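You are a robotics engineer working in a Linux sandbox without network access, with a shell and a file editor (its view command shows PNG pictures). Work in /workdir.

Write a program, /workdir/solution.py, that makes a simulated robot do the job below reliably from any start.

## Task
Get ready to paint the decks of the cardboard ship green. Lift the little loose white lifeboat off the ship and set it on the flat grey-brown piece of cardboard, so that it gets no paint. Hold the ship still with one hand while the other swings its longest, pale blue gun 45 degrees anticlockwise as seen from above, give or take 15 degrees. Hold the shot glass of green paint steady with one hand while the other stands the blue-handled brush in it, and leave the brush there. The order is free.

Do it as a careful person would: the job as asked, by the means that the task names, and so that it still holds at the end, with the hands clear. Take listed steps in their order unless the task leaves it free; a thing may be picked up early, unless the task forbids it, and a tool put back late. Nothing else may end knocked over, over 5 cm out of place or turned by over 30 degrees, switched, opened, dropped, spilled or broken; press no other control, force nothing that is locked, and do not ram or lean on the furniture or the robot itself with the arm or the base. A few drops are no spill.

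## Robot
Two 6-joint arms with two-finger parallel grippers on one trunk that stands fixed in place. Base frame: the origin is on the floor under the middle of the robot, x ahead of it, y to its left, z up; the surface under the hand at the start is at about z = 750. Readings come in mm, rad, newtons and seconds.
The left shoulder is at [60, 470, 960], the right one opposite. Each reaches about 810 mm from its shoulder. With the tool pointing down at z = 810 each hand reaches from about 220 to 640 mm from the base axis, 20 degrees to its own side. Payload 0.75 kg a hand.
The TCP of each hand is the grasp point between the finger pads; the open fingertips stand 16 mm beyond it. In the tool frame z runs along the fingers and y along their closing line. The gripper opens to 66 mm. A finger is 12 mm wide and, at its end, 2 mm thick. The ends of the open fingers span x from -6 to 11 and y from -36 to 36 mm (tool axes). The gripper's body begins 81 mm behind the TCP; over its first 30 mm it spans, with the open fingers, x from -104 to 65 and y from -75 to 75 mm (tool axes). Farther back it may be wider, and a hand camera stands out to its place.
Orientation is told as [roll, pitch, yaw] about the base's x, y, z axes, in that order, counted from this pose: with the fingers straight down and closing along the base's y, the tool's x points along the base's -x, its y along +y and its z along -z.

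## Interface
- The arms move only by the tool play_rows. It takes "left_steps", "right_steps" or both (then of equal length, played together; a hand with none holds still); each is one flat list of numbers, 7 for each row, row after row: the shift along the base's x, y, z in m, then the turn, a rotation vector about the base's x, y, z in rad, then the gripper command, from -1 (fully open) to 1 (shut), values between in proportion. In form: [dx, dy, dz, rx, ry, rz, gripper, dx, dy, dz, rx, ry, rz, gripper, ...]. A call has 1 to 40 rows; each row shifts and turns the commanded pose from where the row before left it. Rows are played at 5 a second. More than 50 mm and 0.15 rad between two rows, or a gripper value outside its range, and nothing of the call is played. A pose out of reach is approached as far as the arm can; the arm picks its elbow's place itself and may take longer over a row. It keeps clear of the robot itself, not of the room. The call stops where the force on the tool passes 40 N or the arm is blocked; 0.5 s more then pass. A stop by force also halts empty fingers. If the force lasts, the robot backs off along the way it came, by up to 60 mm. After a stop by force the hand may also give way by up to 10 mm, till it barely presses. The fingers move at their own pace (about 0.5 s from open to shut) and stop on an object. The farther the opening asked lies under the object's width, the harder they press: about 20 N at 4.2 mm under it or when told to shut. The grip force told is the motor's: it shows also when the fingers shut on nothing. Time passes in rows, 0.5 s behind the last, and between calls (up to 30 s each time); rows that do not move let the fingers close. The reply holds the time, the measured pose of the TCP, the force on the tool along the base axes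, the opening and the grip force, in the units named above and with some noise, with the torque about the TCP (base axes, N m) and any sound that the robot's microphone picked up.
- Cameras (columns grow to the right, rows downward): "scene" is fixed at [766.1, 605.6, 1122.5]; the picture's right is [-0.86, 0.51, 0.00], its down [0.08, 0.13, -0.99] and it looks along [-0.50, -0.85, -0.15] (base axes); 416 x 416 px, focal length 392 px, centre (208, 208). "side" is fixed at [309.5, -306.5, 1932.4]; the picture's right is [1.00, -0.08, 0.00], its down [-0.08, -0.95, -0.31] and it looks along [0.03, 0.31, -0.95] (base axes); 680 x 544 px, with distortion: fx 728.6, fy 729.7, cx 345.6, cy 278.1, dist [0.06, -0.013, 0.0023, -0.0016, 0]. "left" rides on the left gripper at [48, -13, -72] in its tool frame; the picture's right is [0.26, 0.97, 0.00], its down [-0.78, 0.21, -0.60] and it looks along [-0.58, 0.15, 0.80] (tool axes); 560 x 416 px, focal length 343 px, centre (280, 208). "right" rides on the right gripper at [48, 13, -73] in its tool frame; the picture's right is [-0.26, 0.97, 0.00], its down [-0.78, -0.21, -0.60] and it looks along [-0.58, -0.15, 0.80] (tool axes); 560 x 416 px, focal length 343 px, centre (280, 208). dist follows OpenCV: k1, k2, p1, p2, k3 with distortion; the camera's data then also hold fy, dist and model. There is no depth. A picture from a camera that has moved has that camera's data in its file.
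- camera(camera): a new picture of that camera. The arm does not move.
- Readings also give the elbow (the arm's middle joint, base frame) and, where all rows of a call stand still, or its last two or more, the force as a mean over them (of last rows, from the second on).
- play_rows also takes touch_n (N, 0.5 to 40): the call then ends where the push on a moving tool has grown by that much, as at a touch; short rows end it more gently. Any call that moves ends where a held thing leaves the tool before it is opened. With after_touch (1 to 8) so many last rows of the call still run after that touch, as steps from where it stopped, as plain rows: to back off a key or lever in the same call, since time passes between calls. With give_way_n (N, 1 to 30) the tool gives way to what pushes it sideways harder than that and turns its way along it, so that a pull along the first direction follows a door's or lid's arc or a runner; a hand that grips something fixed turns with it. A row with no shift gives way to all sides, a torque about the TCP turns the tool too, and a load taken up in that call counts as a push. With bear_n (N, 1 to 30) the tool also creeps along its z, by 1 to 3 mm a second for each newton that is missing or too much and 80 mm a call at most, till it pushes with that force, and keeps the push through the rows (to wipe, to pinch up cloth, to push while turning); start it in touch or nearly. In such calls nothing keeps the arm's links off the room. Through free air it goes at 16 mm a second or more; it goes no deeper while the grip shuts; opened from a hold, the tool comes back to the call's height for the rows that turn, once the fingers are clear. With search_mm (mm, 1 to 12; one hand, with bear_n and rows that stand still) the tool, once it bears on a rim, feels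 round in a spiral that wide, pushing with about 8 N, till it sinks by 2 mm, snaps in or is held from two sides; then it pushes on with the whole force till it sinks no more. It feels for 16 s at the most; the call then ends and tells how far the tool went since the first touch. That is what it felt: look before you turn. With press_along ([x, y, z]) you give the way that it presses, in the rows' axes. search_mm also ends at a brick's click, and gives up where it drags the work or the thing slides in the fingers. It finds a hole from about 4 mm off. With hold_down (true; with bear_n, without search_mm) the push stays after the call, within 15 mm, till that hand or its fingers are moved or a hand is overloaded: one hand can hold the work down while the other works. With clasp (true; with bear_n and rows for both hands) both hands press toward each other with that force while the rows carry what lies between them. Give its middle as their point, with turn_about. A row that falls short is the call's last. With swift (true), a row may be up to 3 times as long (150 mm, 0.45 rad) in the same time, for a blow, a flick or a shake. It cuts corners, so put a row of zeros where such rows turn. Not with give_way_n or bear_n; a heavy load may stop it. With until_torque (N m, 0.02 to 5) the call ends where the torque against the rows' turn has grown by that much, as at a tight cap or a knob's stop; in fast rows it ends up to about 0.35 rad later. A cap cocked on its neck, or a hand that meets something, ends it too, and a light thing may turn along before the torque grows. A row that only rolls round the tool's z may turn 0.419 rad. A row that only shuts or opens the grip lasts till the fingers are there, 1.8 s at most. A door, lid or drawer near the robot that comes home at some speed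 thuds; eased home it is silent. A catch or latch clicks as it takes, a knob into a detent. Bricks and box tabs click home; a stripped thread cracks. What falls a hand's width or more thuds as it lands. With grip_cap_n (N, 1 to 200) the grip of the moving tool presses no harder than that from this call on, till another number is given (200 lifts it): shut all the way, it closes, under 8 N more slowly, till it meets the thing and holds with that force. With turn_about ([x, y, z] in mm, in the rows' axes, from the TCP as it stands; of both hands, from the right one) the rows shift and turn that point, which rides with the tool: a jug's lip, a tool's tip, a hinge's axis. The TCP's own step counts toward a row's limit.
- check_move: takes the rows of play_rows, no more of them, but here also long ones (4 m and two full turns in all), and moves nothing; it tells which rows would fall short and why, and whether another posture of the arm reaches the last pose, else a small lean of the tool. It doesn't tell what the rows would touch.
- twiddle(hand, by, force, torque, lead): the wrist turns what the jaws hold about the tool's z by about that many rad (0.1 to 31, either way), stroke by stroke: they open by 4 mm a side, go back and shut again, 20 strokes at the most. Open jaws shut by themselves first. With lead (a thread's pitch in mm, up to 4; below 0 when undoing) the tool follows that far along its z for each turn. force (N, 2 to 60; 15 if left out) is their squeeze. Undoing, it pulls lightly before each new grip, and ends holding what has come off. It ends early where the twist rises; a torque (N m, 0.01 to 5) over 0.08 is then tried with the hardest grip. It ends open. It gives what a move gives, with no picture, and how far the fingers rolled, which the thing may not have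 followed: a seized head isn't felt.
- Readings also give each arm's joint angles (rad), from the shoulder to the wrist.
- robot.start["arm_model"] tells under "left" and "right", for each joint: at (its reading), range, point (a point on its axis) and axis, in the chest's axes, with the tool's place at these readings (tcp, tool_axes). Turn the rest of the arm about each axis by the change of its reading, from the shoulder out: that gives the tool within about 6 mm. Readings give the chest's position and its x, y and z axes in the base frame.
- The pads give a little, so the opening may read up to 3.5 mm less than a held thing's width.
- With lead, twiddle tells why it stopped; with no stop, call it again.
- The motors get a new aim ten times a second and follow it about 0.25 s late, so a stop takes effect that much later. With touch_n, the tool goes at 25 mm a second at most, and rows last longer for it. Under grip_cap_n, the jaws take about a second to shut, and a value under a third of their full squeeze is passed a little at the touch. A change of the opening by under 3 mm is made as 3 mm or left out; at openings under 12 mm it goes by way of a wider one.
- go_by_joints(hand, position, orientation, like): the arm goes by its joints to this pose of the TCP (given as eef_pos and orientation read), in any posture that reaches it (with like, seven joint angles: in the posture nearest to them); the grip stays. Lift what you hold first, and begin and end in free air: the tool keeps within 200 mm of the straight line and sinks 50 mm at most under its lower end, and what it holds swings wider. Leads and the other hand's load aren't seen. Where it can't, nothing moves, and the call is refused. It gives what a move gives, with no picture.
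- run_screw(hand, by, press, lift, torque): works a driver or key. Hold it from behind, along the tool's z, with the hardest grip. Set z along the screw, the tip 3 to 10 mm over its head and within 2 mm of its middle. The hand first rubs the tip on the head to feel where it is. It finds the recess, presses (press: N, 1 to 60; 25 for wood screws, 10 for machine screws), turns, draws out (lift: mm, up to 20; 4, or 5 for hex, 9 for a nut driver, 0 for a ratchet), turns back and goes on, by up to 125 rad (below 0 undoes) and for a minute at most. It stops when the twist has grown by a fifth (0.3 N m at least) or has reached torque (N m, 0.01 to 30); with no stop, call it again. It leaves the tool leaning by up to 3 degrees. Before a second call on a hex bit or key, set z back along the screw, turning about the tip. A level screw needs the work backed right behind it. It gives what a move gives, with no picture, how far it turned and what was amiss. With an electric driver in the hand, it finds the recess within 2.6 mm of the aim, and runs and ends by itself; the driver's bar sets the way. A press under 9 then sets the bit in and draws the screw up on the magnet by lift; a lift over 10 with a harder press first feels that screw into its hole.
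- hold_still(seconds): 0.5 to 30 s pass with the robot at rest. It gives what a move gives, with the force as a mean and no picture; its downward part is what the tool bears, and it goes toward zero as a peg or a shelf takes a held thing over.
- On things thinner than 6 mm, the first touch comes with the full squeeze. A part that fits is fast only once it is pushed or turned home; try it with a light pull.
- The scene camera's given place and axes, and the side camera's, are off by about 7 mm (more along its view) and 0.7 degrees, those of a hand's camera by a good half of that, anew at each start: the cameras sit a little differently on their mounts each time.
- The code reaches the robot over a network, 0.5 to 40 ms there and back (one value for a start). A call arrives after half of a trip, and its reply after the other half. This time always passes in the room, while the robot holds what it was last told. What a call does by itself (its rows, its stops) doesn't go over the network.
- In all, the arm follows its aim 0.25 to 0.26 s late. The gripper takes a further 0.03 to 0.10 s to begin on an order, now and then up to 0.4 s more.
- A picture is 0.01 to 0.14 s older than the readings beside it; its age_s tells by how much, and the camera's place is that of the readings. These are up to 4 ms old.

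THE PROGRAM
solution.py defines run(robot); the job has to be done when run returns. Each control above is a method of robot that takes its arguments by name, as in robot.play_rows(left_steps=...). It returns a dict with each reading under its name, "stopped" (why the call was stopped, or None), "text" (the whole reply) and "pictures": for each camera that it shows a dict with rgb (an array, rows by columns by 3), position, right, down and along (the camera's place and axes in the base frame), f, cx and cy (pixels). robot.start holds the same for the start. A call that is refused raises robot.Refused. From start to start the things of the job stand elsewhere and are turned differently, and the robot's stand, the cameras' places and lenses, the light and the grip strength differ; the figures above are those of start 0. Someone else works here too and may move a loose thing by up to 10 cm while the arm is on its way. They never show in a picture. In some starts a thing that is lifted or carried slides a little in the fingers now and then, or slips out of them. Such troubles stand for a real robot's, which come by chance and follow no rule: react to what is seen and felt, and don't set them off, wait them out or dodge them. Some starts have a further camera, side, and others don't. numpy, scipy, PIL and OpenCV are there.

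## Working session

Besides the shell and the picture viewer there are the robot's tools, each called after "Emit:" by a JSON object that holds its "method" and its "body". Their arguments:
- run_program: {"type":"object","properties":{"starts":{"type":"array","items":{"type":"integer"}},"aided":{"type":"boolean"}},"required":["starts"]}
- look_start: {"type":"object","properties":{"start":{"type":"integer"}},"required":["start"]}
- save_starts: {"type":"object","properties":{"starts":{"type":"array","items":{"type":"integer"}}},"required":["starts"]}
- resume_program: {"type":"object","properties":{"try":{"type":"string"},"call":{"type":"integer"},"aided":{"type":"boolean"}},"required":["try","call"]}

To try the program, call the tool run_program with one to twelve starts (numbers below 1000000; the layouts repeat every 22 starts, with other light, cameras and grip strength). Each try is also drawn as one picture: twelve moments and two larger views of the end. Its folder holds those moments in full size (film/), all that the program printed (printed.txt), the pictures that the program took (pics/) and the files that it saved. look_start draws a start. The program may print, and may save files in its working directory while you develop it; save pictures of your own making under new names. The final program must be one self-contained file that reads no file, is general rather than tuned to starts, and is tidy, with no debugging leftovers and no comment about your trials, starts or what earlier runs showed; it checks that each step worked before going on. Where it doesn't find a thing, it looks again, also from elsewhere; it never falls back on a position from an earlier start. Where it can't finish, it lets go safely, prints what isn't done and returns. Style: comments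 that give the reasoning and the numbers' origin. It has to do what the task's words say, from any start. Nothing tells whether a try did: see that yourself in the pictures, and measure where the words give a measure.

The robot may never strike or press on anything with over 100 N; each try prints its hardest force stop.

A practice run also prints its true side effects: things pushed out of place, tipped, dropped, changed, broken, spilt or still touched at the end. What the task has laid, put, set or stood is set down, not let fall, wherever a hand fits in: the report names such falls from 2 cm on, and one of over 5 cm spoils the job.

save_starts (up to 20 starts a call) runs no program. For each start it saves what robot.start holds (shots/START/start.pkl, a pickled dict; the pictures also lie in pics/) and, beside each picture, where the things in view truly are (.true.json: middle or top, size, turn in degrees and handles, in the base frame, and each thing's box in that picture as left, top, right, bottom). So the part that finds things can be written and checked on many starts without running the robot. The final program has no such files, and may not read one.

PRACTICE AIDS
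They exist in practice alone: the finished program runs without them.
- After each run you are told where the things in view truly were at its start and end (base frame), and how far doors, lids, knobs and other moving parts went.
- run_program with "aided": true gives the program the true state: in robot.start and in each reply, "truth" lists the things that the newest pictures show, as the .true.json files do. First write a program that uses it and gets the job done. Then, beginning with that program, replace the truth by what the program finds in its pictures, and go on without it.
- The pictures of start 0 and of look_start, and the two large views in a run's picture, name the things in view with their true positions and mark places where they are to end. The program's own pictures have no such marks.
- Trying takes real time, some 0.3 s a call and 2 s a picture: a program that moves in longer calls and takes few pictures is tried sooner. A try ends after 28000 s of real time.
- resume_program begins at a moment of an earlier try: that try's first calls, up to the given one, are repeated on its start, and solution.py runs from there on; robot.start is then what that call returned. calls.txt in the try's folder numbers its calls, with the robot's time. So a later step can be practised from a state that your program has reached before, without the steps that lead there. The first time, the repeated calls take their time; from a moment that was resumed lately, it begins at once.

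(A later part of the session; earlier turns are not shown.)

```bash
cd /workdir && ls -la . src dev runs && cat src/a_geometry.py
```

```text
.:
total 72
drwxr-xr-x  9 agent agent  4096 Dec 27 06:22 .
drwxr-xr-x 22 root  root   4096 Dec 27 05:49 ..
drwxr-xr-x  2 agent agent  4096 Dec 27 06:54 dev
drwxr-xr-x  2 agent agent  4096 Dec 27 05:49 pics
drwxr-xr-x 23 agent agent  4096 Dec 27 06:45 runs
drwxr-xr-x 42 agent agent  4096 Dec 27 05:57 shots
-rw-r--r--  1 agent agent 31135 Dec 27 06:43 solution.py
drwxr-xr-x  2 agent agent  4096 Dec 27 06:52 src
drwxr-xr-x  3 agent agent  4096 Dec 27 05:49 start0
drwxr-xr-x  2 agent agent  4096 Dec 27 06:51 view

dev:
total 168
drwxr-xr-x 2 agent agent  4096 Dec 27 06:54 .
drwxr-xr-x 9 agent agent  4096 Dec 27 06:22 ..
-rw-r--r-- 1 agent agent  5581 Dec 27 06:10 ba.py
-rw-r--r-- 1 agent agent 18588 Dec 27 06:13 ba_005_start2.pkl
-rw-r--r-- 1 agent agent 18588 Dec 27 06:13 ba_005_start3.pkl
-rw-r--r-- 1 agent agent  4137 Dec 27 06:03 base0.py
-rw-r--r-- 1 agent agent  1385 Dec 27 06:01 e1.py
-rw-r--r-- 1 agent agent  1146 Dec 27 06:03 e2.py
-rw-r--r-- 1 agent agent  1210 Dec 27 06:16 e3.py
-rw-r--r-- 1 agent agent  2394 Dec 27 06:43 e4.py
-rw-r--r-- 1 agent agent  1443 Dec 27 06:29 e5.py
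-rw-r--r-- 1 agent agent  1107 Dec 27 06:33 e6.py
-rw-r--r-- 1 agent agent  1490 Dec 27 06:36 e7.py
-rw-r--r-- 1 agent agent  1453 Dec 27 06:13 err.py
-rw-r--r-- 1 agent agent  2627 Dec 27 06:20 fing.py
-rw-r--r-- 1 agent agent  2449 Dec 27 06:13 fit.py
-rw-r--r-- 1 agent agent  1432 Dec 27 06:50 lib.py
-rw-r--r-- 1 agent agent   571 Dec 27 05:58 mont.py
-rw-r--r-- 1 agent agent   863 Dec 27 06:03 ov.py
-rw-r--r-- 1 agent agent  1470 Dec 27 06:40 plane.py
-rw-r--r-- 1 agent agent   217 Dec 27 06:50 recal.py
-rw-r--r-- 1 agent agent  1146 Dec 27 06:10 rect.py
-rw-r--r-- 1 agent agent   774 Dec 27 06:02 show.py
-rw-r--r-- 1 agent agent   303 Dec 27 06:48 t1.py
-rw-r--r-- 1 agent agent   941 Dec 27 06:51 t2.py
-rw-r--r-- 1 agent agent   622 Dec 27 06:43 t3.py
-rw-r--r-- 1 agent agent  1081 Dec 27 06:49 t4.py
-rw-r--r-- 1 agent agent  1440 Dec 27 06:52 t5.py
-rw-r--r-- 1 agent agent  2458 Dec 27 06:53 t6.py
-rw-r--r-- 1 agent agent  1285 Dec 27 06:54 t7.py
-rw-r--r-- 1 agent agent   507 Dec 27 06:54 t8.py
-rw-r--r-- 1 agent agent  1100 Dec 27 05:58 tab.py

runs:
total 92
drwxr-xr-x 23 agent agent 4096 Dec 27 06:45 .
drwxr-xr-x  9 agent agent 4096 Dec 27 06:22 ..
drwxr-xr-x  4 agent agent 4096 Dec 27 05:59 003_start4
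drwxr-xr-x  4 agent agent 4096 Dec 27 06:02 004_start4
drwxr-xr-x  4 agent agent 4096 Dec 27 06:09 005_start2
drwxr-xr-x  4 agent agent 4096 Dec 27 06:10 005_start3
drwxr-xr-x  4 agent agent 4096 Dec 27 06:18 006_start1
drwxr-xr-x  4 agent agent 4096 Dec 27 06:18 006_start3
drwxr-xr-x  4 agent agent 4096 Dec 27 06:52 007_start3
drwxr-xr-x  4 agent agent 4096 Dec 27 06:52 007_start4
drwxr-xr-x  4 agent agent 4096 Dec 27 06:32 008_start4
drwxr-xr-x  4 agent agent 4096 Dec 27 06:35 009_start4
drwxr-xr-x  4 agent agent 4096 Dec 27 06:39 010_start3
drwxr-xr-x  4 agent agent 4096 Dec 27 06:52 011_start0
drwxr-xr-x  4 agent agent 4096 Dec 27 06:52 011_start1
drwxr-xr-x  4 agent agent 4096 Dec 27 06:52 011_start10
drwxr-xr-x  4 agent agent 4096 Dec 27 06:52 011_start11
drwxr-xr-x  4 agent agent 4096 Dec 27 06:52 011_start2
drwxr-xr-x  4 agent agent 4096 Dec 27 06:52 011_start5
drwxr-xr-x  4 agent agent 4096 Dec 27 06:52 011_start6
drwxr-xr-x  4 agent agent 4096 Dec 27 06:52 011_start7
drwxr-xr-x  4 agent agent 4096 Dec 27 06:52 011_start8
drwxr-xr-x  4 agent agent 4096 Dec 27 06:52 011_start9

src:
total 56
drwxr-xr-x 2 agent agent  4096 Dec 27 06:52 .
drwxr-xr-x 9 agent agent  4096 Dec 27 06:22 ..
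-rw-r--r-- 1 agent agent  5575 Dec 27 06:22 a_geometry.py
-rw-r--r-- 1 agent agent 18828 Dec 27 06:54 b_views.py
-rw-r--r-- 1 agent agent  5986 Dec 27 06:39 c_arm.py
-rw-r--r-- 1 agent agent  9154 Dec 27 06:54 d_things.py
import itertools
from collections import namedtuple

import cv2
import numpy as np
from scipy.ndimage import map_coordinates
from scipy.optimize import least_squares
from scipy.spatial.transform import Rotation


class Trouble(Exception):
    """A step did not work; the text says what was seen or felt."""


# --------------------------------------------------------------------------------------
# Geometry. Lengths are in mm and angles in rad, in the base frame unless said otherwise.
# --------------------------------------------------------------------------------------

DEG = np.pi / 180
UP = np.array([0.0, 0.0, 1.0])
TOOL_DOWN = np.diag([-1.0, 1.0, -1.0])  # the tool's axes at orientation [0, 0, 0]


def unit(v):
    return np.asarray(v, float) / np.linalg.norm(v)


def turn(vector):
    """Rotation matrix of a rotation vector."""
    return cv2.Rodrigues(np.asarray(vector, float))[0]


def turn_vector(matrix):
    return Rotation.from_matrix(matrix).as_rotvec()


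def about_y(angle):
    c, s = np.cos(angle), np.sin(angle)
    return np.array([[c, 0, s], [0, 1, 0], [-s, 0, c]])


def about_z(angle):
    c, s = np.cos(angle), np.sin(angle)
    return np.array([[c, -s, 0], [s, c, 0], [0, 0, 1]])


def level(azimuth):
    """Horizontal unit vector."""
    return np.array([np.cos(azimuth), np.sin(azimuth), 0.0])


def azimuth_of(v):
    return np.arctan2(v[1], v[0])


def wrap(angle):
    return (angle + np.pi) % (2 * np.pi) - np.pi


def aim(azimuth, tilt, roll=0.0):
    """Tool axes for fingers that lean by tilt from straight down toward azimuth. Without
    roll they close level, and the hand's camera is on the low, near side."""
    return about_z(azimuth) @ about_y(-tilt) @ about_z(roll) @ TOOL_DOWN


class Pose(namedtuple("Pose", "p R")):
    """Origin and axes of a frame."""

    def to_base(self, points):
        return np.asarray(points, float) @ self.R.T + self.p

    def to_own(self, points):
        return (np.asarray(points, float) - self.p) @ self.R

    def shifted(self, by):
        return Pose(self.p + by, self.R)

    def toward(self, other, share):
        return Pose(self.p + share * (other.p - self.p),
                    turn(share * turn_vector(other.R @ self.R.T)) @ self.R)

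    def apart(self, other):
        """Distance and angle between two poses."""
        return np.linalg.norm(other.p - self.p), np.linalg.norm(turn_vector(other.R @ self.R.T))


def pose_with(own_point, base_point, axes):
    """The pose with these axes that brings a point of its own to a point of the base frame."""
    return Pose(np.asarray(base_point, float) - axes @ own_point, axes)


JOINTS = [0, 1, 3, 4, 5, 6]  # of the seven readings, the third belongs to no joint


class Chain:
    """An arm's kinematics: waist, shoulder, elbow and a spherical wrist (roll, pitch, roll)."""

    def __init__(self, start, hand):
        model = start["arm_model"][hand]
        points = np.array(model["point"])[JOINTS]
        at = np.array(model["at"])[JOINTS]
        mirror = np.sign(model["axis"][0][2])
        upper = points[2] - points[1]
        self.signs = np.array([mirror, 1, 1, mirror, 1, mirror])
        self.limits = np.array(model["range"])[JOINTS]
        self.shoulder = points[1] + np.round(start["chest position"])
        self.upper = np.linalg.norm(upper)
        self.crank = np.arctan2(upper @ level(mirror * at[0]), upper[2]) - at[1]
        self.fore = np.linalg.norm(points[4] - points[2])
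        self.hand = np.linalg.norm(model["tcp"] - points[4])

    def links(self, joints):
        """The tool's pose, and a point and the axis of every joint."""
        q = joints * self.signs
        waist = about_z(q[0])
        elbow = self.shoulder + self.upper * (waist @ about_y(q[1] + self.crank))[:, 2]
        fore = waist @ about_y(q[1] + q[2]) @ about_z(q[3])
        wrist = elbow + self.fore * fore[:, 2]
        tool = fore @ about_y(q[4]) @ about_z(q[5])
        points = np.array([self.shoulder, self.shoulder, elbow, wrist, wrist, wrist])
        axes = np.array([UP, waist[:, 1], waist[:, 1], fore[:, 2], fore[:, 1], tool[:, 2]])
        return Pose(wrist + self.hand * tool[:, 2], tool), points, axes * self.signs[:, None]

    def pose(self, joints):
        return self.links(joints)[0]

    def solve(self, pose):
        """Joint angles with the wrist bent the way it is at the start; None if out of reach."""
        reach = pose.p - self.hand * pose.R[:, 2] - self.shoulder
        cosine = (reach @ reach - self.upper ** 2 - self.fore ** 2) / (2 * self.upper * self.fore)
        if abs(cosine) >= 1:
            return None
        bend, waist = np.arccos(cosine), azimuth_of(reach)
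        upper = (np.arctan2(np.hypot(*reach[:2]), reach[2])
                 - np.arctan2(self.fore * np.sin(bend), self.upper + self.fore * cosine))
        rest = (about_z(waist) @ about_y(upper + bend)).T @ pose.R
        return self.signs * [waist, upper - self.crank, bend + self.crank,
                             np.arctan2(rest[1, 2], rest[0, 2]), np.arccos(np.clip(rest[2, 2], -1, 1)),
                             np.arctan2(rest[2, 1], -rest[2, 0])]

    def ease(self, joints):
        """How far (rad) a posture is from the joints' stops and from a straight elbow or wrist.
        The margins cover the joints' offsets (to 6 degrees) and the lead of their commands."""
        if joints is None:
            return -np.inf
        stops = min((joints - self.limits[:, 0]).min(), (self.limits[:, 1] - joints).min())
        return min(stops - 0.13, joints[2] - self.crank - 0.3, joints[4] - 0.3)
```

```bash
cd /workdir && cat src/b_views.py
```

```text
# --------------------------------------------------------------------------------------
# Pictures of the hand cameras, and self-calibration.
#
# The fingertips and cameras lie degrees away from where the motors say, far too much for a
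# boat 10 mm high. Nearly all of it is a constant offset of each joint and of each camera on
# its mount. The fingers in the picture give the mount. The table's grain and scratches give
# the joints' offsets: a spot must lie at the same place from whichever posture it is seen.
# --------------------------------------------------------------------------------------

TABLE = 750.0  # told height of the table; the calibration refines it
FULL_GAP = 66.0
TIP = np.array([3.8, 0.0, 16.0])  # middle of the fingers' ends, tool frame
# A finger's outline as its camera sees it (tool frame, y counted from the inner face): the
# edge on the far side, the end, the ridge on the near side. Measured in calibrated pictures.
FINGER_OUTLINE = np.array([[-11.3, 2.5, -14], [-1.4, 0, 16], [9.0, 0, 16], [15.1, 13.2, -14]])
# Ranges of View.tints. Over twelve lightings and 24 cameras, bare cardboard lay at
# (-0.08, -0.33), white cardboard at (-0.22, -0.46), both within 0.06, green paint at
# (under -0.65, -0.2 to 0), and the brush's handle under -1 in green/blue.
SHADES = {
    "wood": [(-0.16, 0.2), (-0.17, 0.3), (-1.7, 9)],
    "pale": [(-0.42, 0.08), (-0.68, -0.2), (-1.0, 9)],
    "white": [(-0.42, -0.14), (-0.68, -0.37), (-0.7, 9)],
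    "green": [(-9, -0.45), (-0.4, 0.5), (-9, 9)],
    "blue": [(-9, 9), (-9, -0.9), (-9, 9)],
}


def finger_outlines(gap):
    return [(FINGER_OUTLINE + [0, gap / 2, 0]) * [1, side, 1] for side in (-1, 1)]


def blur(image, sigma):
    return cv2.GaussianBlur(image, (0, 0), sigma)


def sample(image, pixels):
    """The image, interpolated at an array of (column, row) pairs."""
    if image.ndim == 3:
        return np.stack([sample(image[..., k], pixels) for k in range(image.shape[2])], -1)
    return map_coordinates(image, [pixels[..., 1], pixels[..., 0]], order=1, mode="nearest")


class Patch:
    """A level grid of square cells; columns run along x and rows along y."""

    def __init__(self, low, high, cell=1.0):
        self.low, self.cell = np.array(low[:2], float), cell
        self.size = tuple(int(n) for n in np.ceil((np.array(high[:2]) - self.low) / cell))

    def places(self, cells, z):
        cells = np.asarray(cells, float)
        return np.concatenate([self.low + cells * self.cell, np.full(cells.shape[:-1] + (1,), z)], -1)


class View:
    """A picture of a hand's camera with the joint readings that go with it."""

    def __init__(self, hand, picture, joints, gap):
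        self.hand, self.joints, self.gap = hand, joints, gap
        self.rgb = picture["rgb"]
        # Pixel centres have whole numbers here, hence the half pixel.
        self.focal, self.centre = picture["f"], np.array([picture["cx"], picture["cy"]]) - 0.5
        self.told = Pose(np.array(picture["position"]), Rotation.from_matrix(
            np.c_[picture["right"], picture["down"], picture["along"]]).as_matrix())
        self.slack = np.zeros(6)  # what the arm's model leaves unexplained: a shift and a turn
        self.camera = self.told
        self.free = np.ones(self.rgb.shape[:2], np.uint8)  # 0 where the fingers hide the room
        # In logarithms, light and shade only add the same to all three colours, and a
        # camera's colour cast only adds a constant to each.
        self.log = np.log(self.rgb.astype(np.float32) + 6)
        self.wood = np.zeros(3, np.float32)  # the table's colour in this camera

    def pixels(self, points, camera=None):
        own = (camera or self.camera).to_own(points)
        return own[..., :2] / np.maximum(own[..., 2:], 1e-3) * self.focal + self.centre

    def sees(self, points):
        """Which points lie in the picture and are not behind a finger."""
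        u = np.round(self.pixels(points))
        inside = ((u >= 2) & (u < np.array(self.free.shape[::-1]) - 2)).all(-1)
        u = np.where(inside[..., None], u, 0).astype(int)
        return inside & (self.free[u[..., 1], u[..., 0]] > 0)

    def mask_fingers(self, mount):
        for outline in finger_outlines(self.gap):
            u = self.pixels(outline, mount)
            corners = [u[1] + 900 * unit(u[0] - u[1]), u[1], u[2], u[2] + 900 * unit(u[3] - u[2])]
            cv2.fillPoly(self.free, [np.round(corners).astype(np.int32)], 0)
        self.free = cv2.erode(self.free, np.ones((9, 9), np.uint8))

    def from_above(self, image, patch, z):
        """The image redrawn on a patch at height z; 0 where the picture does not reach."""
        to_base = np.array([[patch.cell, 0, patch.low[0]], [0, patch.cell, patch.low[1]], [0, 0, z]])
        to_base[:, 2] -= self.camera.p
        lens = np.array([[self.focal, 0, self.centre[0]], [0, self.focal, self.centre[1]], [0, 0, 1]])
        to_pixels = lens @ self.camera.R.T @ to_base
        redrawn = cv2.warpPerspective(image, to_pixels, patch.size,
                                      flags=cv2.INTER_LINEAR | cv2.WARP_INVERSE_MAP)
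        rows, columns = np.ogrid[:patch.size[1], :patch.size[0]]
        redrawn[to_pixels[2, 0] * columns + to_pixels[2, 1] * rows + to_pixels[2, 2] <= 0] = 0
        return redrawn

    def seen_from_above(self, patch, z, coarsest=2.6):
        """The patch's cells that the picture shows with pixels of at most that many mm."""
        rows, columns = np.ogrid[:patch.size[1], :patch.size[0]]
        x, y = patch.low[0] + columns * patch.cell, patch.low[1] + rows * patch.cell
        eye = self.camera.p
        far2 = (x - eye[0]) ** 2 + (y - eye[1]) ** 2 + (z - eye[2]) ** 2
        sharp = far2 < coarsest * self.focal * (eye[2] - z)
        return (self.from_above(self.free.astype(np.float32), patch, z) > 0.99) & sharp

    def tints(self, sigma):
        """Log red/green, green/blue and brightness, each counted from the table's. The first
        two depend neither on the light's strength nor on the camera's colour cast."""
        red, green, blue = cv2.split(blur(self.log, sigma) - self.wood)
        return red - green, green - blue, green

    def shade(self, name):
        """From 0 to 1, how well each pixel fits one of the SHADES."""
        fit = 1.0
        for tint, (low, high) in zip(self.tints(0.8), SHADES[name]):
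            fit = np.minimum(fit, np.minimum(tint - low, high - tint) / 0.08 + 0.5)
        return np.maximum(fit, 0)

    def edge_field(self, sigma):
        """Cosine and sine of twice the edges' angle, and 1; all three times a strength that is
        full for any edge well over the grain (0.02 a pixel), and smoothed over sigma pixels."""
        smooth = blur(self.log, 0.8)
        dx, dy = (cv2.Sobel(smooth, -1, k, 1 - k, scale=1 / 8) for k in (1, 0))
        xx, yy, xy = (dx * dx).mean(2), (dy * dy).mean(2), (dx * dy).mean(2)
        field = np.dstack([yy - xx, -2 * xy, xx + yy]) * (self.free / (xx + yy + 0.02 ** 2))[..., None]
        return blur(field.astype(np.float32), sigma)


WORK_AREA = Patch((160, -520), (800, 330))


class Grain:
    """The table's fine texture in one view, seen from above and evened out in contrast."""
    HALF = 20  # half the side of a matched square: it holds a few scratches or specks

    def __init__(self, view, z):
        self.view, self.z, self.camera = view, z, view.camera
        bare = cv2.morphologyEx((view.shade("wood") > 0.5).astype(np.uint8), cv2.MORPH_CLOSE, np.ones((7, 7)))
        bare = cv2.erode(bare, np.ones((9, 9)))
        mask = view.seen_from_above(WORK_AREA, z)
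        mask = (mask & (view.from_above(bare.astype(np.float32), WORK_AREA, z) > 0.99)).astype(np.float32)
        grey = view.from_above(blur(view.log.mean(2), 0.5), WORK_AREA, z)

        def mean(image, sigma):
            return blur(image * mask, sigma) / (blur(mask, sigma) + 1e-4)

        fine = (mean(grey, 0.9) - mean(grey, 3.5)) * mask
        fine -= 0.8 * cv2.blur(fine, (1, 31)) * mask  # long streaks of grain match anywhere along y
        self.image = np.clip(fine / (np.sqrt(mean(fine ** 2, 12)) + 1e-3), -4, 4)
        self.cover = cv2.blur(mask, (2 * self.HALF, 2 * self.HALF))

    def overlap(self, other):
        return np.count_nonzero((self.cover[::10, ::10] > 0.8) & (other.cover[::10, ::10] > 0.8))

    def rays(self, cells):
        return self.camera.to_own(WORK_AREA.places(cells, self.z))

    def match(self, other, reach):
        """Rays of both cameras to the same spots, sought within reach; None if too few agree."""
        h, edge, pairs = self.HALF, self.HALF + reach, []
        for y in range(edge, self.image.shape[0] - edge, 22):
            for x in range(edge, self.image.shape[1] - edge, 22):
                if self.cover[y, x] < 0.8 or other.cover[y, x] < 0.6:
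                    continue
                fit = cv2.matchTemplate(other.image[y - edge:y + edge + 1, x - edge:x + edge + 1] + 1e-3,
                                        self.image[y - h:y + h + 1, x - h:x + h + 1], cv2.TM_CCORR_NORMED)
                _, best, _, (i, j) = cv2.minMaxLoc(fit)
                if 0.25 < best < 1 and 0 < i < 2 * reach and 0 < j < 2 * reach:
                    pairs.append([x, y, x + i - reach + peak_shift(fit[j, i - 1:i + 2]),
                                  y + j - reach + peak_shift(fit[j - 1:j + 2, i])])
        if len(pairs) < 9:
            return None
        pairs = np.array(pairs)
        _, agree = cv2.findHomography(pairs[:, :2], pairs[:, 2:], cv2.RANSAC, 0.5 + reach / 30)
        if agree is None or agree.sum() < max(9, 0.25 * len(pairs)):
            return None
        pairs = pairs[agree.ravel() > 0]
        return self.rays(pairs[:, :2]), other.rays(pairs[:, 2:])


def peak_shift(three):
    """Where the parabola through three values peaks, counted from the middle one."""
    return (three[0] - three[2]) / (2 * (three[0] + three[2] - 2 * three[1]) - 1e-9)


def nudged(pose, twist, about=None):
    """The pose shifted by twist[:3] and turned by twist[3:] about a point (its origin if none)."""
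    about = pose.p if about is None else about
    spin = turn(twist[3:])
    return Pose(about + spin @ (pose.p - about) + twist[:3], spin @ pose.R)


def mount_from_fingers(views, chain):
    """The camera's pose in the tool frame, from the open fingers' outline against the table."""
    view = views[0]
    tool = chain.pose(view.joints)
    told = Pose(tool.to_own(view.told.p), tool.R.T @ view.told.R)
    # The fingers stay put while the room moves behind them, so they alone stay dark.
    red = blur(np.percentile([v.log[..., 0] for v in views], 75, axis=0).astype(np.float32), 0.6)
    red = np.exp(red)
    edges = [(outline[k], outline[k + 1], outline.mean(0))
             for outline in finger_outlines(FULL_GAP) for k in range(3)]
    spread = np.array([5.0] * 3 + [0.4 * DEG] * 3)  # as told for the hand cameras
    twist = np.zeros(6)
    for reach in (45, 25, 10, 4):
        mount, found = nudged(told, twist), []
        steps = np.arange(-reach, reach + 0.1, 0.25)
        for a, b, middle in edges:
            u = view.pixels(np.linspace(a, b, 14)[2:-2], mount)
            normal = unit(u[-1] - u[0])[::-1] * [-1, 1]
            normal *= np.sign(normal @ (u[0] - view.pixels(middle, mount)))
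            profile = sample(red, u[:, None] + steps[:, None] * normal)
            rise = profile[:, 6:] - profile[:, :-6]
            found.append(u + steps[3:-3][rise.argmax(1)][:, None] * normal)

        def misfit(x):
            gaps = []
            for (a, b, _), points in zip(edges, found):
                u = view.pixels([a, b], nudged(told, x))
                gaps.append((points - u[0]) @ (unit(u[1] - u[0])[::-1] * [-1, 1]))
            return np.r_[np.concatenate(gaps) / (reach / 4), x / spread]

        fit = least_squares(misfit, twist, loss="cauchy", x_scale=spread)
        twist = fit.x
    if np.median(np.abs(fit.fun[:-6])) > 1:
        raise Trouble(f"the {view.hand} camera does not show its fingers clearly")
    return nudged(told, twist)


class Calibration:
    """Joint offsets, camera mounts and the table's height, fitted to all views so far."""
    # Expected sizes: the joints' offsets (mostly in the wrist), then a shift of the mount and
    # its turn about the fingertips (the fingers have fixed all but that turn).
    ARM_SPREAD = np.r_[np.array([1.5, 1, 1, 4, 3, 3]) * DEG, [0.3] * 3, [0.3 * DEG] * 3]
    # The joints are read to 0.001 rad, which leaves each view this much play of its own.
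    VIEW_SPREAD = np.r_[[0.4] * 3, [0.06 * DEG] * 3]
    TABLE_SPREAD = 2.0
    MATCH_SPREAD = 0.4

    def __init__(self, chains):
        self.chains = chains
        self.errors = {hand: np.zeros(12) for hand in chains}
        self.mounts, self.wood = {}, {}
        self.table = TABLE
        self.views, self.grains, self.links = [], {}, {}

    def offsets(self, hand):
        return self.errors[hand][:6]

    def mount(self, hand):
        return nudged(self.mounts[hand], self.errors[hand][6:], TIP)

    def place(self, view):
        """Sets the view's camera; returns how it moves (shift, turn) with the arm's 12 errors."""
        tool, points, axes = self.chains[view.hand].links(view.joints + self.offsets(view.hand))
        mount = self.mount(view.hand)
        view.camera = nudged(Pose(tool.to_base(mount.p), tool.R @ mount.R), view.slack)
        pivots = np.r_[points, [tool.to_base(TIP)] * 3]
        axes = np.r_[axes, tool.R.T]
        turns = np.c_[np.cross(axes, view.camera.p - pivots), axes]
        return np.r_[turns[:6], np.c_[tool.R.T, np.zeros((3, 3))], turns[6:]].T

    def tool_in(self, view):
        """Where the tool truly was when the view was taken."""
        mount = self.mount(view.hand)
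        axes = view.camera.R @ mount.R.T
        return pose_with(mount.p, view.camera.p, axes)

    def start(self, views):
        """Calibrates from scratch; the search narrows as the offsets become known."""
        self.views = list(views)
        for hand, chain in self.chains.items():
            own = [view for view in views if view.hand == hand]
            self.mounts[hand] = mount_from_fingers(own, chain)
            for view in own:
                view.mask_fingers(self.mount(hand))
                self.place(view)
            # The things cover little of the work area, so its median colour is the table's.
            self.wood[hand] = np.median(np.concatenate(
                [view.from_above(view.log, WORK_AREA, TABLE)[view.seen_from_above(WORK_AREA, TABLE, 1.5)]
                 for view in own]), 0)
            for view in own:
                view.wood = self.wood[hand]
        for reach in (45, 25, 8, 3):
            self.grains = {view: Grain(view, self.table) for view in views}
            self.links = {}
            for a, b in itertools.combinations(views, 2):
                self.link(a, b, reach)
            self.adjust(reach / 8)

    def add(self, view):
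        """Places a later view by the arm's model and refines both by the table in it."""
        view.wood = self.wood[view.hand]
        view.mask_fingers(self.mount(view.hand))
        self.place(view)
        grain = Grain(view, self.table)
        best = sorted(self.grains, key=lambda other: -grain.overlap(self.grains[other]))[:6]
        self.grains[view] = grain
        if sum(self.link(view, other, 7) for other in best):
            self.views.append(view)
            self.adjust(self.MATCH_SPREAD)
        else:
            del self.grains[view]

    def link(self, a, b, reach):
        rays = self.grains[a].match(self.grains[b], reach)
        if rays is not None:
            self.links[a, b] = rays
        return rays is not None

    def landing(self, view, rays):
        """Where rays meet the table, and how that moves with the camera and the table's height."""
        arms = rays @ view.camera.R.T
        arms *= (self.table - view.camera.p[2]) / arms[:, 2:]
        slope = arms[:, :2] / arms[:, 2:]
        by_shift = np.concatenate([np.tile(np.eye(2), (len(rays), 1, 1)), -slope[..., None]], 2)
        by_turn = np.cross(arms[:, None], by_shift)
        return view.camera.p[:2] + arms[:, :2], np.concatenate([by_shift, by_turn], 2), slope

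    def adjust(self, tolerance):
        """Gauss-Newton on all links; matches that miss by more than the tolerance count less."""
        hands, count = list(self.chains), len(self.views)
        first = {view: 6 * k for k, view in enumerate(self.views)}
        spread = np.r_[np.tile(self.VIEW_SPREAD, count), self.TABLE_SPREAD,
                       np.tile(self.ARM_SPREAD, len(hands))]
        size = 6 * count + 1
        for round_ in range(8 if tolerance > self.MATCH_SPREAD else 3):
            chain_rule = np.eye(size, len(spread))
            for view, k in first.items():
                column = size + 12 * hands.index(view.hand)
                chain_rule[k:k + 6, column:column + 12] = self.place(view)
            normal, gradient = np.zeros((size, size)), np.zeros(size)
            soft = max(self.MATCH_SPREAD, tolerance * 4 * 0.5 ** round_)
            for (a, b), (rays_a, rays_b) in self.links.items():
                spot_a, move_a, slope_a = self.landing(a, rays_a)
                spot_b, move_b, slope_b = self.landing(b, rays_b)
                miss = spot_a - spot_b
                weight = (soft ** 2 + (miss ** 2).sum(1))[:, None] ** -0.5
                move = np.concatenate([move_a, -move_b, (slope_a - slope_b)[..., None]], 2)
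                move = (move * weight[..., None]).reshape(-1, 13)
                index = np.r_[first[a]:first[a] + 6, first[b]:first[b] + 6, size - 1]
                normal[np.ix_(index, index)] += move.T @ move
                gradient[index] += move.T @ (miss * weight).ravel()
            x = np.concatenate([v.slack for v in self.views] + [[self.table - TABLE]]
                               + [self.errors[hand] for hand in hands])
            normal = chain_rule.T @ normal @ chain_rule + np.diag(spread ** -2)
            x -= np.linalg.solve(normal, chain_rule.T @ gradient + x / spread ** 2)
            self.table = TABLE + x[size - 1]
            for k, hand in enumerate(hands):
                self.errors[hand] = x[size + 12 * k:size + 12 * k + 12]
            for view, k in first.items():
                view.slack = x[k:k + 6]
        for view in self.views:
            self.place(view)
        self.doubt = np.linalg.inv(normal)[size:, size:]

    def uncertainty(self, hand, joints):
        """Standard deviation (mm) of the fingertips' place in that posture."""
        tool, points, axes = self.chains[hand].links(joints)
        move = np.cross(axes, tool.to_base(TIP) - points).T
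        k = 12 * list(self.chains).index(hand)
        return np.sqrt(np.trace(move @ self.doubt[k:k + 6, k:k + 6] @ move.T))
```

```bash
cd /workdir && cat src/c_arm.py src/d_things.py
```

```text
# --------------------------------------------------------------------------------------
# Moving an arm.
# --------------------------------------------------------------------------------------

class Arm:
    """One arm, moved in true (calibrated) coordinates.

    A joint only follows once its command leads by enough to beat the friction, and sags
    besides. So each command is the wanted angle, plus the lead in the way that the joint is
    going, plus a sag that is learnt from where the joint came to rest before.
    """
    # Half of each joint's dead band, from slow moves there and back. It changes with the
    # posture; these are its low values, as too much lead makes a joint hunt.
    LEAD = np.array([0.10, 1.05, 0.2, 0.05, 0.15, 0.0]) * DEG

    def __init__(self, robot, hand, calibration):
        self.robot, self.hand, self.calibration = robot, hand, calibration
        self.chain = calibration.chains[hand]
        self.grip = -1.0
        self.read(robot.start)
        self.rebase()

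    def read(self, reply):
        # The tool's pose is read more finely than the joints, so they are worked out from it.
        axes = Rotation.from_euler("xyz", reply[self.hand + "_orientation"]).as_matrix() @ TOOL_DOWN
        self.reading = self.chain.solve(Pose(np.array(reply[self.hand + "_eef_pos"]), axes))
        self.gap = reply[self.hand + "_finger_gap"]
        self.squeeze = reply[self.hand + "_grasp_force"]

    def rebase(self):
        """At the start and after a stop, the command stands where the arm is."""
        self.command = self.chain.pose(self.reading)
        self.going, self.sag = np.zeros(6), np.zeros(6)

    @property
    def joints(self):
        return self.reading + self.calibration.offsets(self.hand)

    @property
    def pose(self):
        return self.chain.pose(self.joints)

    def play(self, commands, **options):
        """Plays commanded poses; returns why the arm did not get through them, or None."""
        rows = []
        for command in commands:
            distance, angle = self.command.apart(command)
            parts = int(max(distance / 45, angle / 0.14)) + 1  # a row may be 50 mm and 0.15 rad
            rows += parts * [[*(command.p - self.command.p) / 1000 / parts,
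                              *turn_vector(command.R @ self.command.R.T) / parts, self.grip]]
            self.command = command
        for k in range(0, len(rows), 40):
            steps = np.ravel(rows[k:k + 40]).tolist()
            reply = self.robot.play_rows(**{self.hand + "_steps": steps}, **options)
            self.read(reply)
            short = [f"{key}: {reply[key]}" for key in reply if "as far as the arm can" in key]
            if reply["stopped"] or short:
                self.rebase()
                return reply["stopped"] or short[0]
        return None

    def follow(self, postures, rest=1, learn=1.0):
        """Goes through true joint angles, one row each; returns what play returns."""
        offsets, before, commands = self.calibration.offsets(self.hand), self.joints, []
        for joints in postures:
            # The lead changes sides over the first 0.2 degrees of a move the other way.
            self.going = np.clip(self.going + (joints - before) / (0.1 * DEG), -1, 1)
            before = joints
            commands.append(self.chain.pose(joints - offsets + self.sag + self.going * self.LEAD))
        stop = self.play(commands + commands[-1:] * rest)
        if not stop:
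            self.sag = np.clip(self.sag + learn * (postures[-1] - self.joints), -5 * DEG, 5 * DEG)
        return stop

    def posture(self, pose):
        joints = self.chain.solve(pose)
        if self.chain.ease(joints) < -0.1:
            raise Trouble(f"the {self.hand} hand can't reach {np.round(pose.p)}")
        return joints

    def line_postures(self, start, end, step):
        distance, angle = start.apart(end)
        count = int(max(distance, 250 * angle) / step) + 1
        return [self.posture(start.toward(end, (k + 1) / count)) for k in range(count)]

    def swing_postures(self, start, end, step=28):
        """A move in which all joints turn evenly; it can't pass through a straight wrist."""
        distance, _ = self.chain.pose(start).apart(self.chain.pose(end))
        count = int(max(distance, 250 * np.abs(end - start).max()) / step) + 1
        return list(np.linspace(start, end, count + 1)[1:])

    def go(self, postures, **options):
        stop = self.follow(postures, **options)
        if stop:
            raise Trouble(f"the {self.hand} arm was stopped ({stop})")

    def line(self, pose, step=15, **options):
        """Straight to a pose, at step mm a row."""
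        self.go(self.line_postures(self.pose, pose, step), **options)

    def approach(self, pose, start=None):
        """Straight to a pose in ever shorter legs, each making good what the last one missed.
        The joints keep their way, so their friction stays the same: this lands within 1 mm."""
        start = start or self.pose
        for left in (0.6, 0.3, 0.12, 0.0):
            self.line(pose.toward(start, left), step=4, learn=0.7)
        for _ in range(2):
            if self.miss(pose) > 1.5:
                self.line(pose, learn=0.7)

    def miss(self, pose):
        return np.linalg.norm(self.pose.to_base(TIP) - pose.to_base(TIP))

    def set_gap(self, gap, **options):
        """Moves the fingers and waits for them: they take 0.5 s and start up to 0.5 s late."""
        self.grip = float(np.clip(1 - 2 * gap / FULL_GAP, -1, 1))
        stop = self.play([self.command] * (8 if options else 4), **options)
        if stop:
            raise Trouble(f"the {self.hand} fingers were stopped ({stop})")

    def picture(self):
        """A view from where the arm has come to rest."""
        self.read(self.robot.hold_still(seconds=0.5))
        picture = self.robot.camera(camera=self.hand)["pictures"][self.hand]
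        return View(self.hand, picture, self.reading, self.gap)


# --------------------------------------------------------------------------------------
# Finding things: roughly by their colours, then finely by their edges.
#
# A thing's own frame stands on what the thing stands on, with x toward its bow or bristles
# and z up. All sizes were measured in calibrated close-ups.
# --------------------------------------------------------------------------------------

def rectangle(x0, x1, y0, y1):
    return np.mgrid[x0:x1:0.5, y0:y1:0.5].reshape(2, -1).T + 0.25


def ring(inner, outer):
    points = rectangle(-outer, outer, -outer, outer)
    radius = np.linalg.norm(points, axis=1)
    return points[(inner <= radius) & (radius <= outer)]


def border(half_x, half_y, width):
    points = rectangle(-half_x - width, half_x + width, -half_y - width, half_y + width)
    return points[(np.abs(points) > [half_x, half_y]).any(1)]


def mirrored(line):
    return [line, np.array(line) * [1, -1, 1]]


def standing(x, y, z, yaw):
    return Pose(np.array([x, y, z], float), about_z(yaw))


def heading(pose):
    return azimuth_of(pose.R[:, 0])


class Colours:
    """Level areas of a thing: (shade, height, points, weight). A negative weight marks where
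    the shade must not be. Seen from above at the right height, all views agree on them."""

    def __init__(self, *areas):
        self.areas = areas
        self.radius = max(np.linalg.norm(points, axis=1).max() for _, _, points, _ in areas)

    def spot(self, views, centre, reach, yaws, cell):
        """The best pose within reach (x, y) of the centre, and its fit, which is 1 at best."""
        half = int(self.radius / cell) + 1
        extent = np.array(reach) + half * cell
        patch = Patch(centre[:2] - extent, centre[:2] + extent + cell, cell)
        maps = {}
        for shade, z in {area[:2] for area in self.areas}:
            total = count = 0
            for view in views:
                seen = view.seen_from_above(patch, centre[2] + z, 3.5)
                if seen.any():
                    image = blur(view.shade(shade), cell / 2)
                    total, count = total + seen * view.from_above(image, patch, centre[2] + z), count + seen
            maps[shade, z] = (np.zeros(patch.size[::-1]) + total / np.maximum(count, 1)).astype(np.float32)
        bins = (np.arange(-half, half + 2) - 0.5) * cell
        best = None, -np.inf
        for yaw in yaws:
            kernels = dict.fromkeys(maps, 0)
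            for shade, z, points, weight in self.areas:
                x, y = about_z(yaw)[:2, :2] @ points[::1 + int(cell ** 2)].T
                kernels[shade, z] += weight / len(x) * np.histogram2d(y, x, (bins, bins))[0]
            fits = sum(cv2.matchTemplate(maps[key], kernels[key].astype(np.float32), cv2.TM_CCORR)
                       for key in maps)
            _, fit, _, place = cv2.minMaxLoc(fits)
            if fit > best[1]:
                best = standing(*patch.places(np.add(place, half), centre[2]), yaw), fit
        return best


class Edges:
    """Polylines along a thing's edges, or along the middle of round rods of some thickness;
    and, if given, points at which its surface is plain."""

    def __init__(self, lines, spacing, thickness=0.0, plain=()):
        points, ways = [], []
        for line in lines:
            for a, b in zip(np.array(line[:-1], float), line[1:]):
                count = max(1, round(np.linalg.norm(b - a) / spacing))
                points += [a + (b - a) * (k + 0.5) / count for k in range(count)]
                ways += [unit(b - a)] * count
        self.points, self.ways = np.array(points), np.array(ways)
        self.thickness, self.plain = thickness, np.array(plain)
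        self.radius = np.sqrt((self.points[:, :2] ** 2).sum(1).mean())

    def shown(self, view, field, origins, axes):
        """For each of the origins, the sum over all points of how well the edges agree."""
        def read(pixels):
            return cv2.remap(field, pixels.astype(np.float32), None, cv2.INTER_LINEAR)

        points = origins + self.points @ axes.T
        u = view.pixels(points)
        way = view.pixels(points + self.ways @ axes.T) - u
        angle = np.arctan2(way[..., 1], way[..., 0])
        if self.thickness:
            half = self.thickness / 2 * view.focal / view.camera.to_own(points)[..., 2:]
            aside = half * np.dstack([-np.sin(angle), np.cos(angle)])
            found = (read(u + aside) + read(u - aside)) / 2
        else:
            found = read(u)
        total = (found[..., 0] * np.cos(2 * angle) + found[..., 1] * np.sin(2 * angle)).sum(1)
        if len(self.plain):
            total -= len(self.points) * read(view.pixels(origins + self.plain @ axes.T))[..., 2].mean(1)
        return total

    def fits(self, views, pose, shifts, turns, step):
        """For each turn and shift from the pose, how much of the edges the views show (0 to 1)."""
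        total, count = np.zeros((len(turns), len(shifts))), 0
        for view in views:
            seen = np.count_nonzero(view.sees(pose.to_base(self.points)))
            if seen < 0.15 * len(self.points):
                continue
            count += max(seen, 0.5 * len(self.points))
            distance = np.linalg.norm(pose.to_base(self.points.mean(0)) - view.camera.p)
            field = view.edge_field(max(0.5, 0.4 * step * view.focal / distance))
            for k, angle in enumerate(turns):
                total[k] += self.shown(view, field, pose.p + shifts[:, None], about_z(angle) @ pose.R)
        return total / max(count, 1)

    def fit(self, views, pose, reach, swing, step):
        """The best pose within reach (along its own x and y) and swing of the given one, on
        ever finer grids; and its fit."""
        reach, free = np.array(reach, float), np.array([*reach, swing]) > 0
        while True:
            x, y, turns = (size * np.arange(-np.ceil(limit / size), np.ceil(limit / size) + 1) for
                           limit, size in zip([*reach, swing], [step, step, step / self.radius]))
            shifts = np.array(list(itertools.product(x, y, [0]))) @ pose.R.T
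            fits = self.fits(views, pose, shifts, turns, step)
            k, j = np.unravel_index(fits.argmax(), fits.shape)
            pose = Pose(pose.p + shifts[j], about_z(turns[k]) @ pose.R)
            if step < 0.4:
                return pose, fits.max()
            reach, swing, step = step * free[:2], step / self.radius * free[2], step / 2


DECK = 50.0  # height of the aft deck, where the lifeboat lies
SHIP_COLOURS = Colours(("pale", DECK, rectangle(-200, -110, -26, 26), 0.35),
                       ("pale", DECK, rectangle(105, 160, -15, 15), 0.25),
                       ("green", 100, rectangle(-15, 42, 0, 24), 0.4),
                       ("pale", DECK, rectangle(-240, -215, -30, 30), -0.15),
                       ("pale", DECK, rectangle(-200, -130, 42, 60), -0.15),
                       ("pale", DECK, rectangle(-200, -130, -60, -42), -0.15))
SHIP_EDGES = Edges([
    [(-104, 30.4, 50), (-203, 28.2, 52)], [(-104, -29.3, 51), (-203, -32.2, 49)],  # aft rails
    [(-199.1, -30, 53), (-210.1, 29.5, 56)],
    [(-100.4, -29, 52), (-101.1, 29, 52)],  # foot of the deckhouse
    [(-24.2, 15.7, 75), (-18.3, 9.8, 145)], [(-24.7, -12.8, 75), (-21.2, -7.6, 145)],  # tower
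    [(3.2, 12.8, 103), (0.1, 10.8, 145)], [(-24, 14.3, 146), (3, 13, 144)],
    [(-17, 26.2, 105), (31, 29.8, 101.5), (34.4, 31.5, 72)],  # bridge
    [(33.2, -27.2, 101), (5, -26.4, 103)], [(42.6, 15, 101), (42.1, -20, 100.4)],
    [(-10, 28.8, 86.4), (35, 32.1, 86)],
    [(90, -26.4, 45.4), (132, -25.6, 47.6)], [(90, 34.6, 44.7), (132, 33.9, 48.3)],  # foredeck
    [(-123.4, 40, 2.5), (-124, 66, 2.5)], [(-120, 70, 2.5), (-92, 70.3, 2.5)],  # feet
    [(56, 70.5, 3), (84, 71.5, 2.5)],
], 4)

# The gun's frame stands under its pivot. The barrel is 4.3 mm thick and rises by 11 degrees.
GUN_PIVOT = np.array([70.5, 2.0, 0.0])


def barrel(radius):
    return np.array([radius, 0, 92.5 + 0.2 * radius])


GUN_EDGES = Edges([[barrel(14), barrel(73)]], 2, thickness=4.4)
BOAT_EDGES = Edges(mirrored([(23.5, 0, 10), (13, 8, 10), (-20.5, 8, 10), (-22, 0, 10)]), 2,
                   plain=list(itertools.product(range(-15, 10, 3), (-3.5, 0, 3.5), [10])))
BOAT_COLOURS = Colours(("white", 8, rectangle(-20, 18, -6, 6), 1), ("white", 8, border(28, 14, 8), -1))
PANEL_COLOURS = Colours(("pale", 2, rectangle(-75, 75, -45, 45), 1), ("pale", 2, border(77, 47, 15), -0.7))
BRUSH_COLOURS = Colours(("blue", 4, rectangle(-125, 76, -2.5, 2.5), 0.7),
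                        ("green", 4, rectangle(92, 126, -4, 4), 0.3),
                        ("blue", 4, rectangle(78, 100, -4, 4), -0.2),
                        ("green", 4, rectangle(128, 140, -4, 4), -0.1),
                        ("blue", 4, rectangle(-125, 76, 7, 12), -0.4),
                        ("blue", 4, rectangle(-125, 76, -12, -7), -0.4))
BRUSH_EDGES = Edges([[(90, 0, 3.8), (-40, 0, 3.4)]], 4, thickness=7.2)
GLASS_COLOURS = Colours(("green", 20, ring(0, 16), 1), ("green", 20, ring(25, 36), -1.3))
GLASS_EDGES = Edges([[20.3 * level(angle) + 50 * UP for angle in np.linspace(0, 2 * np.pi, 37)]], 4)
```

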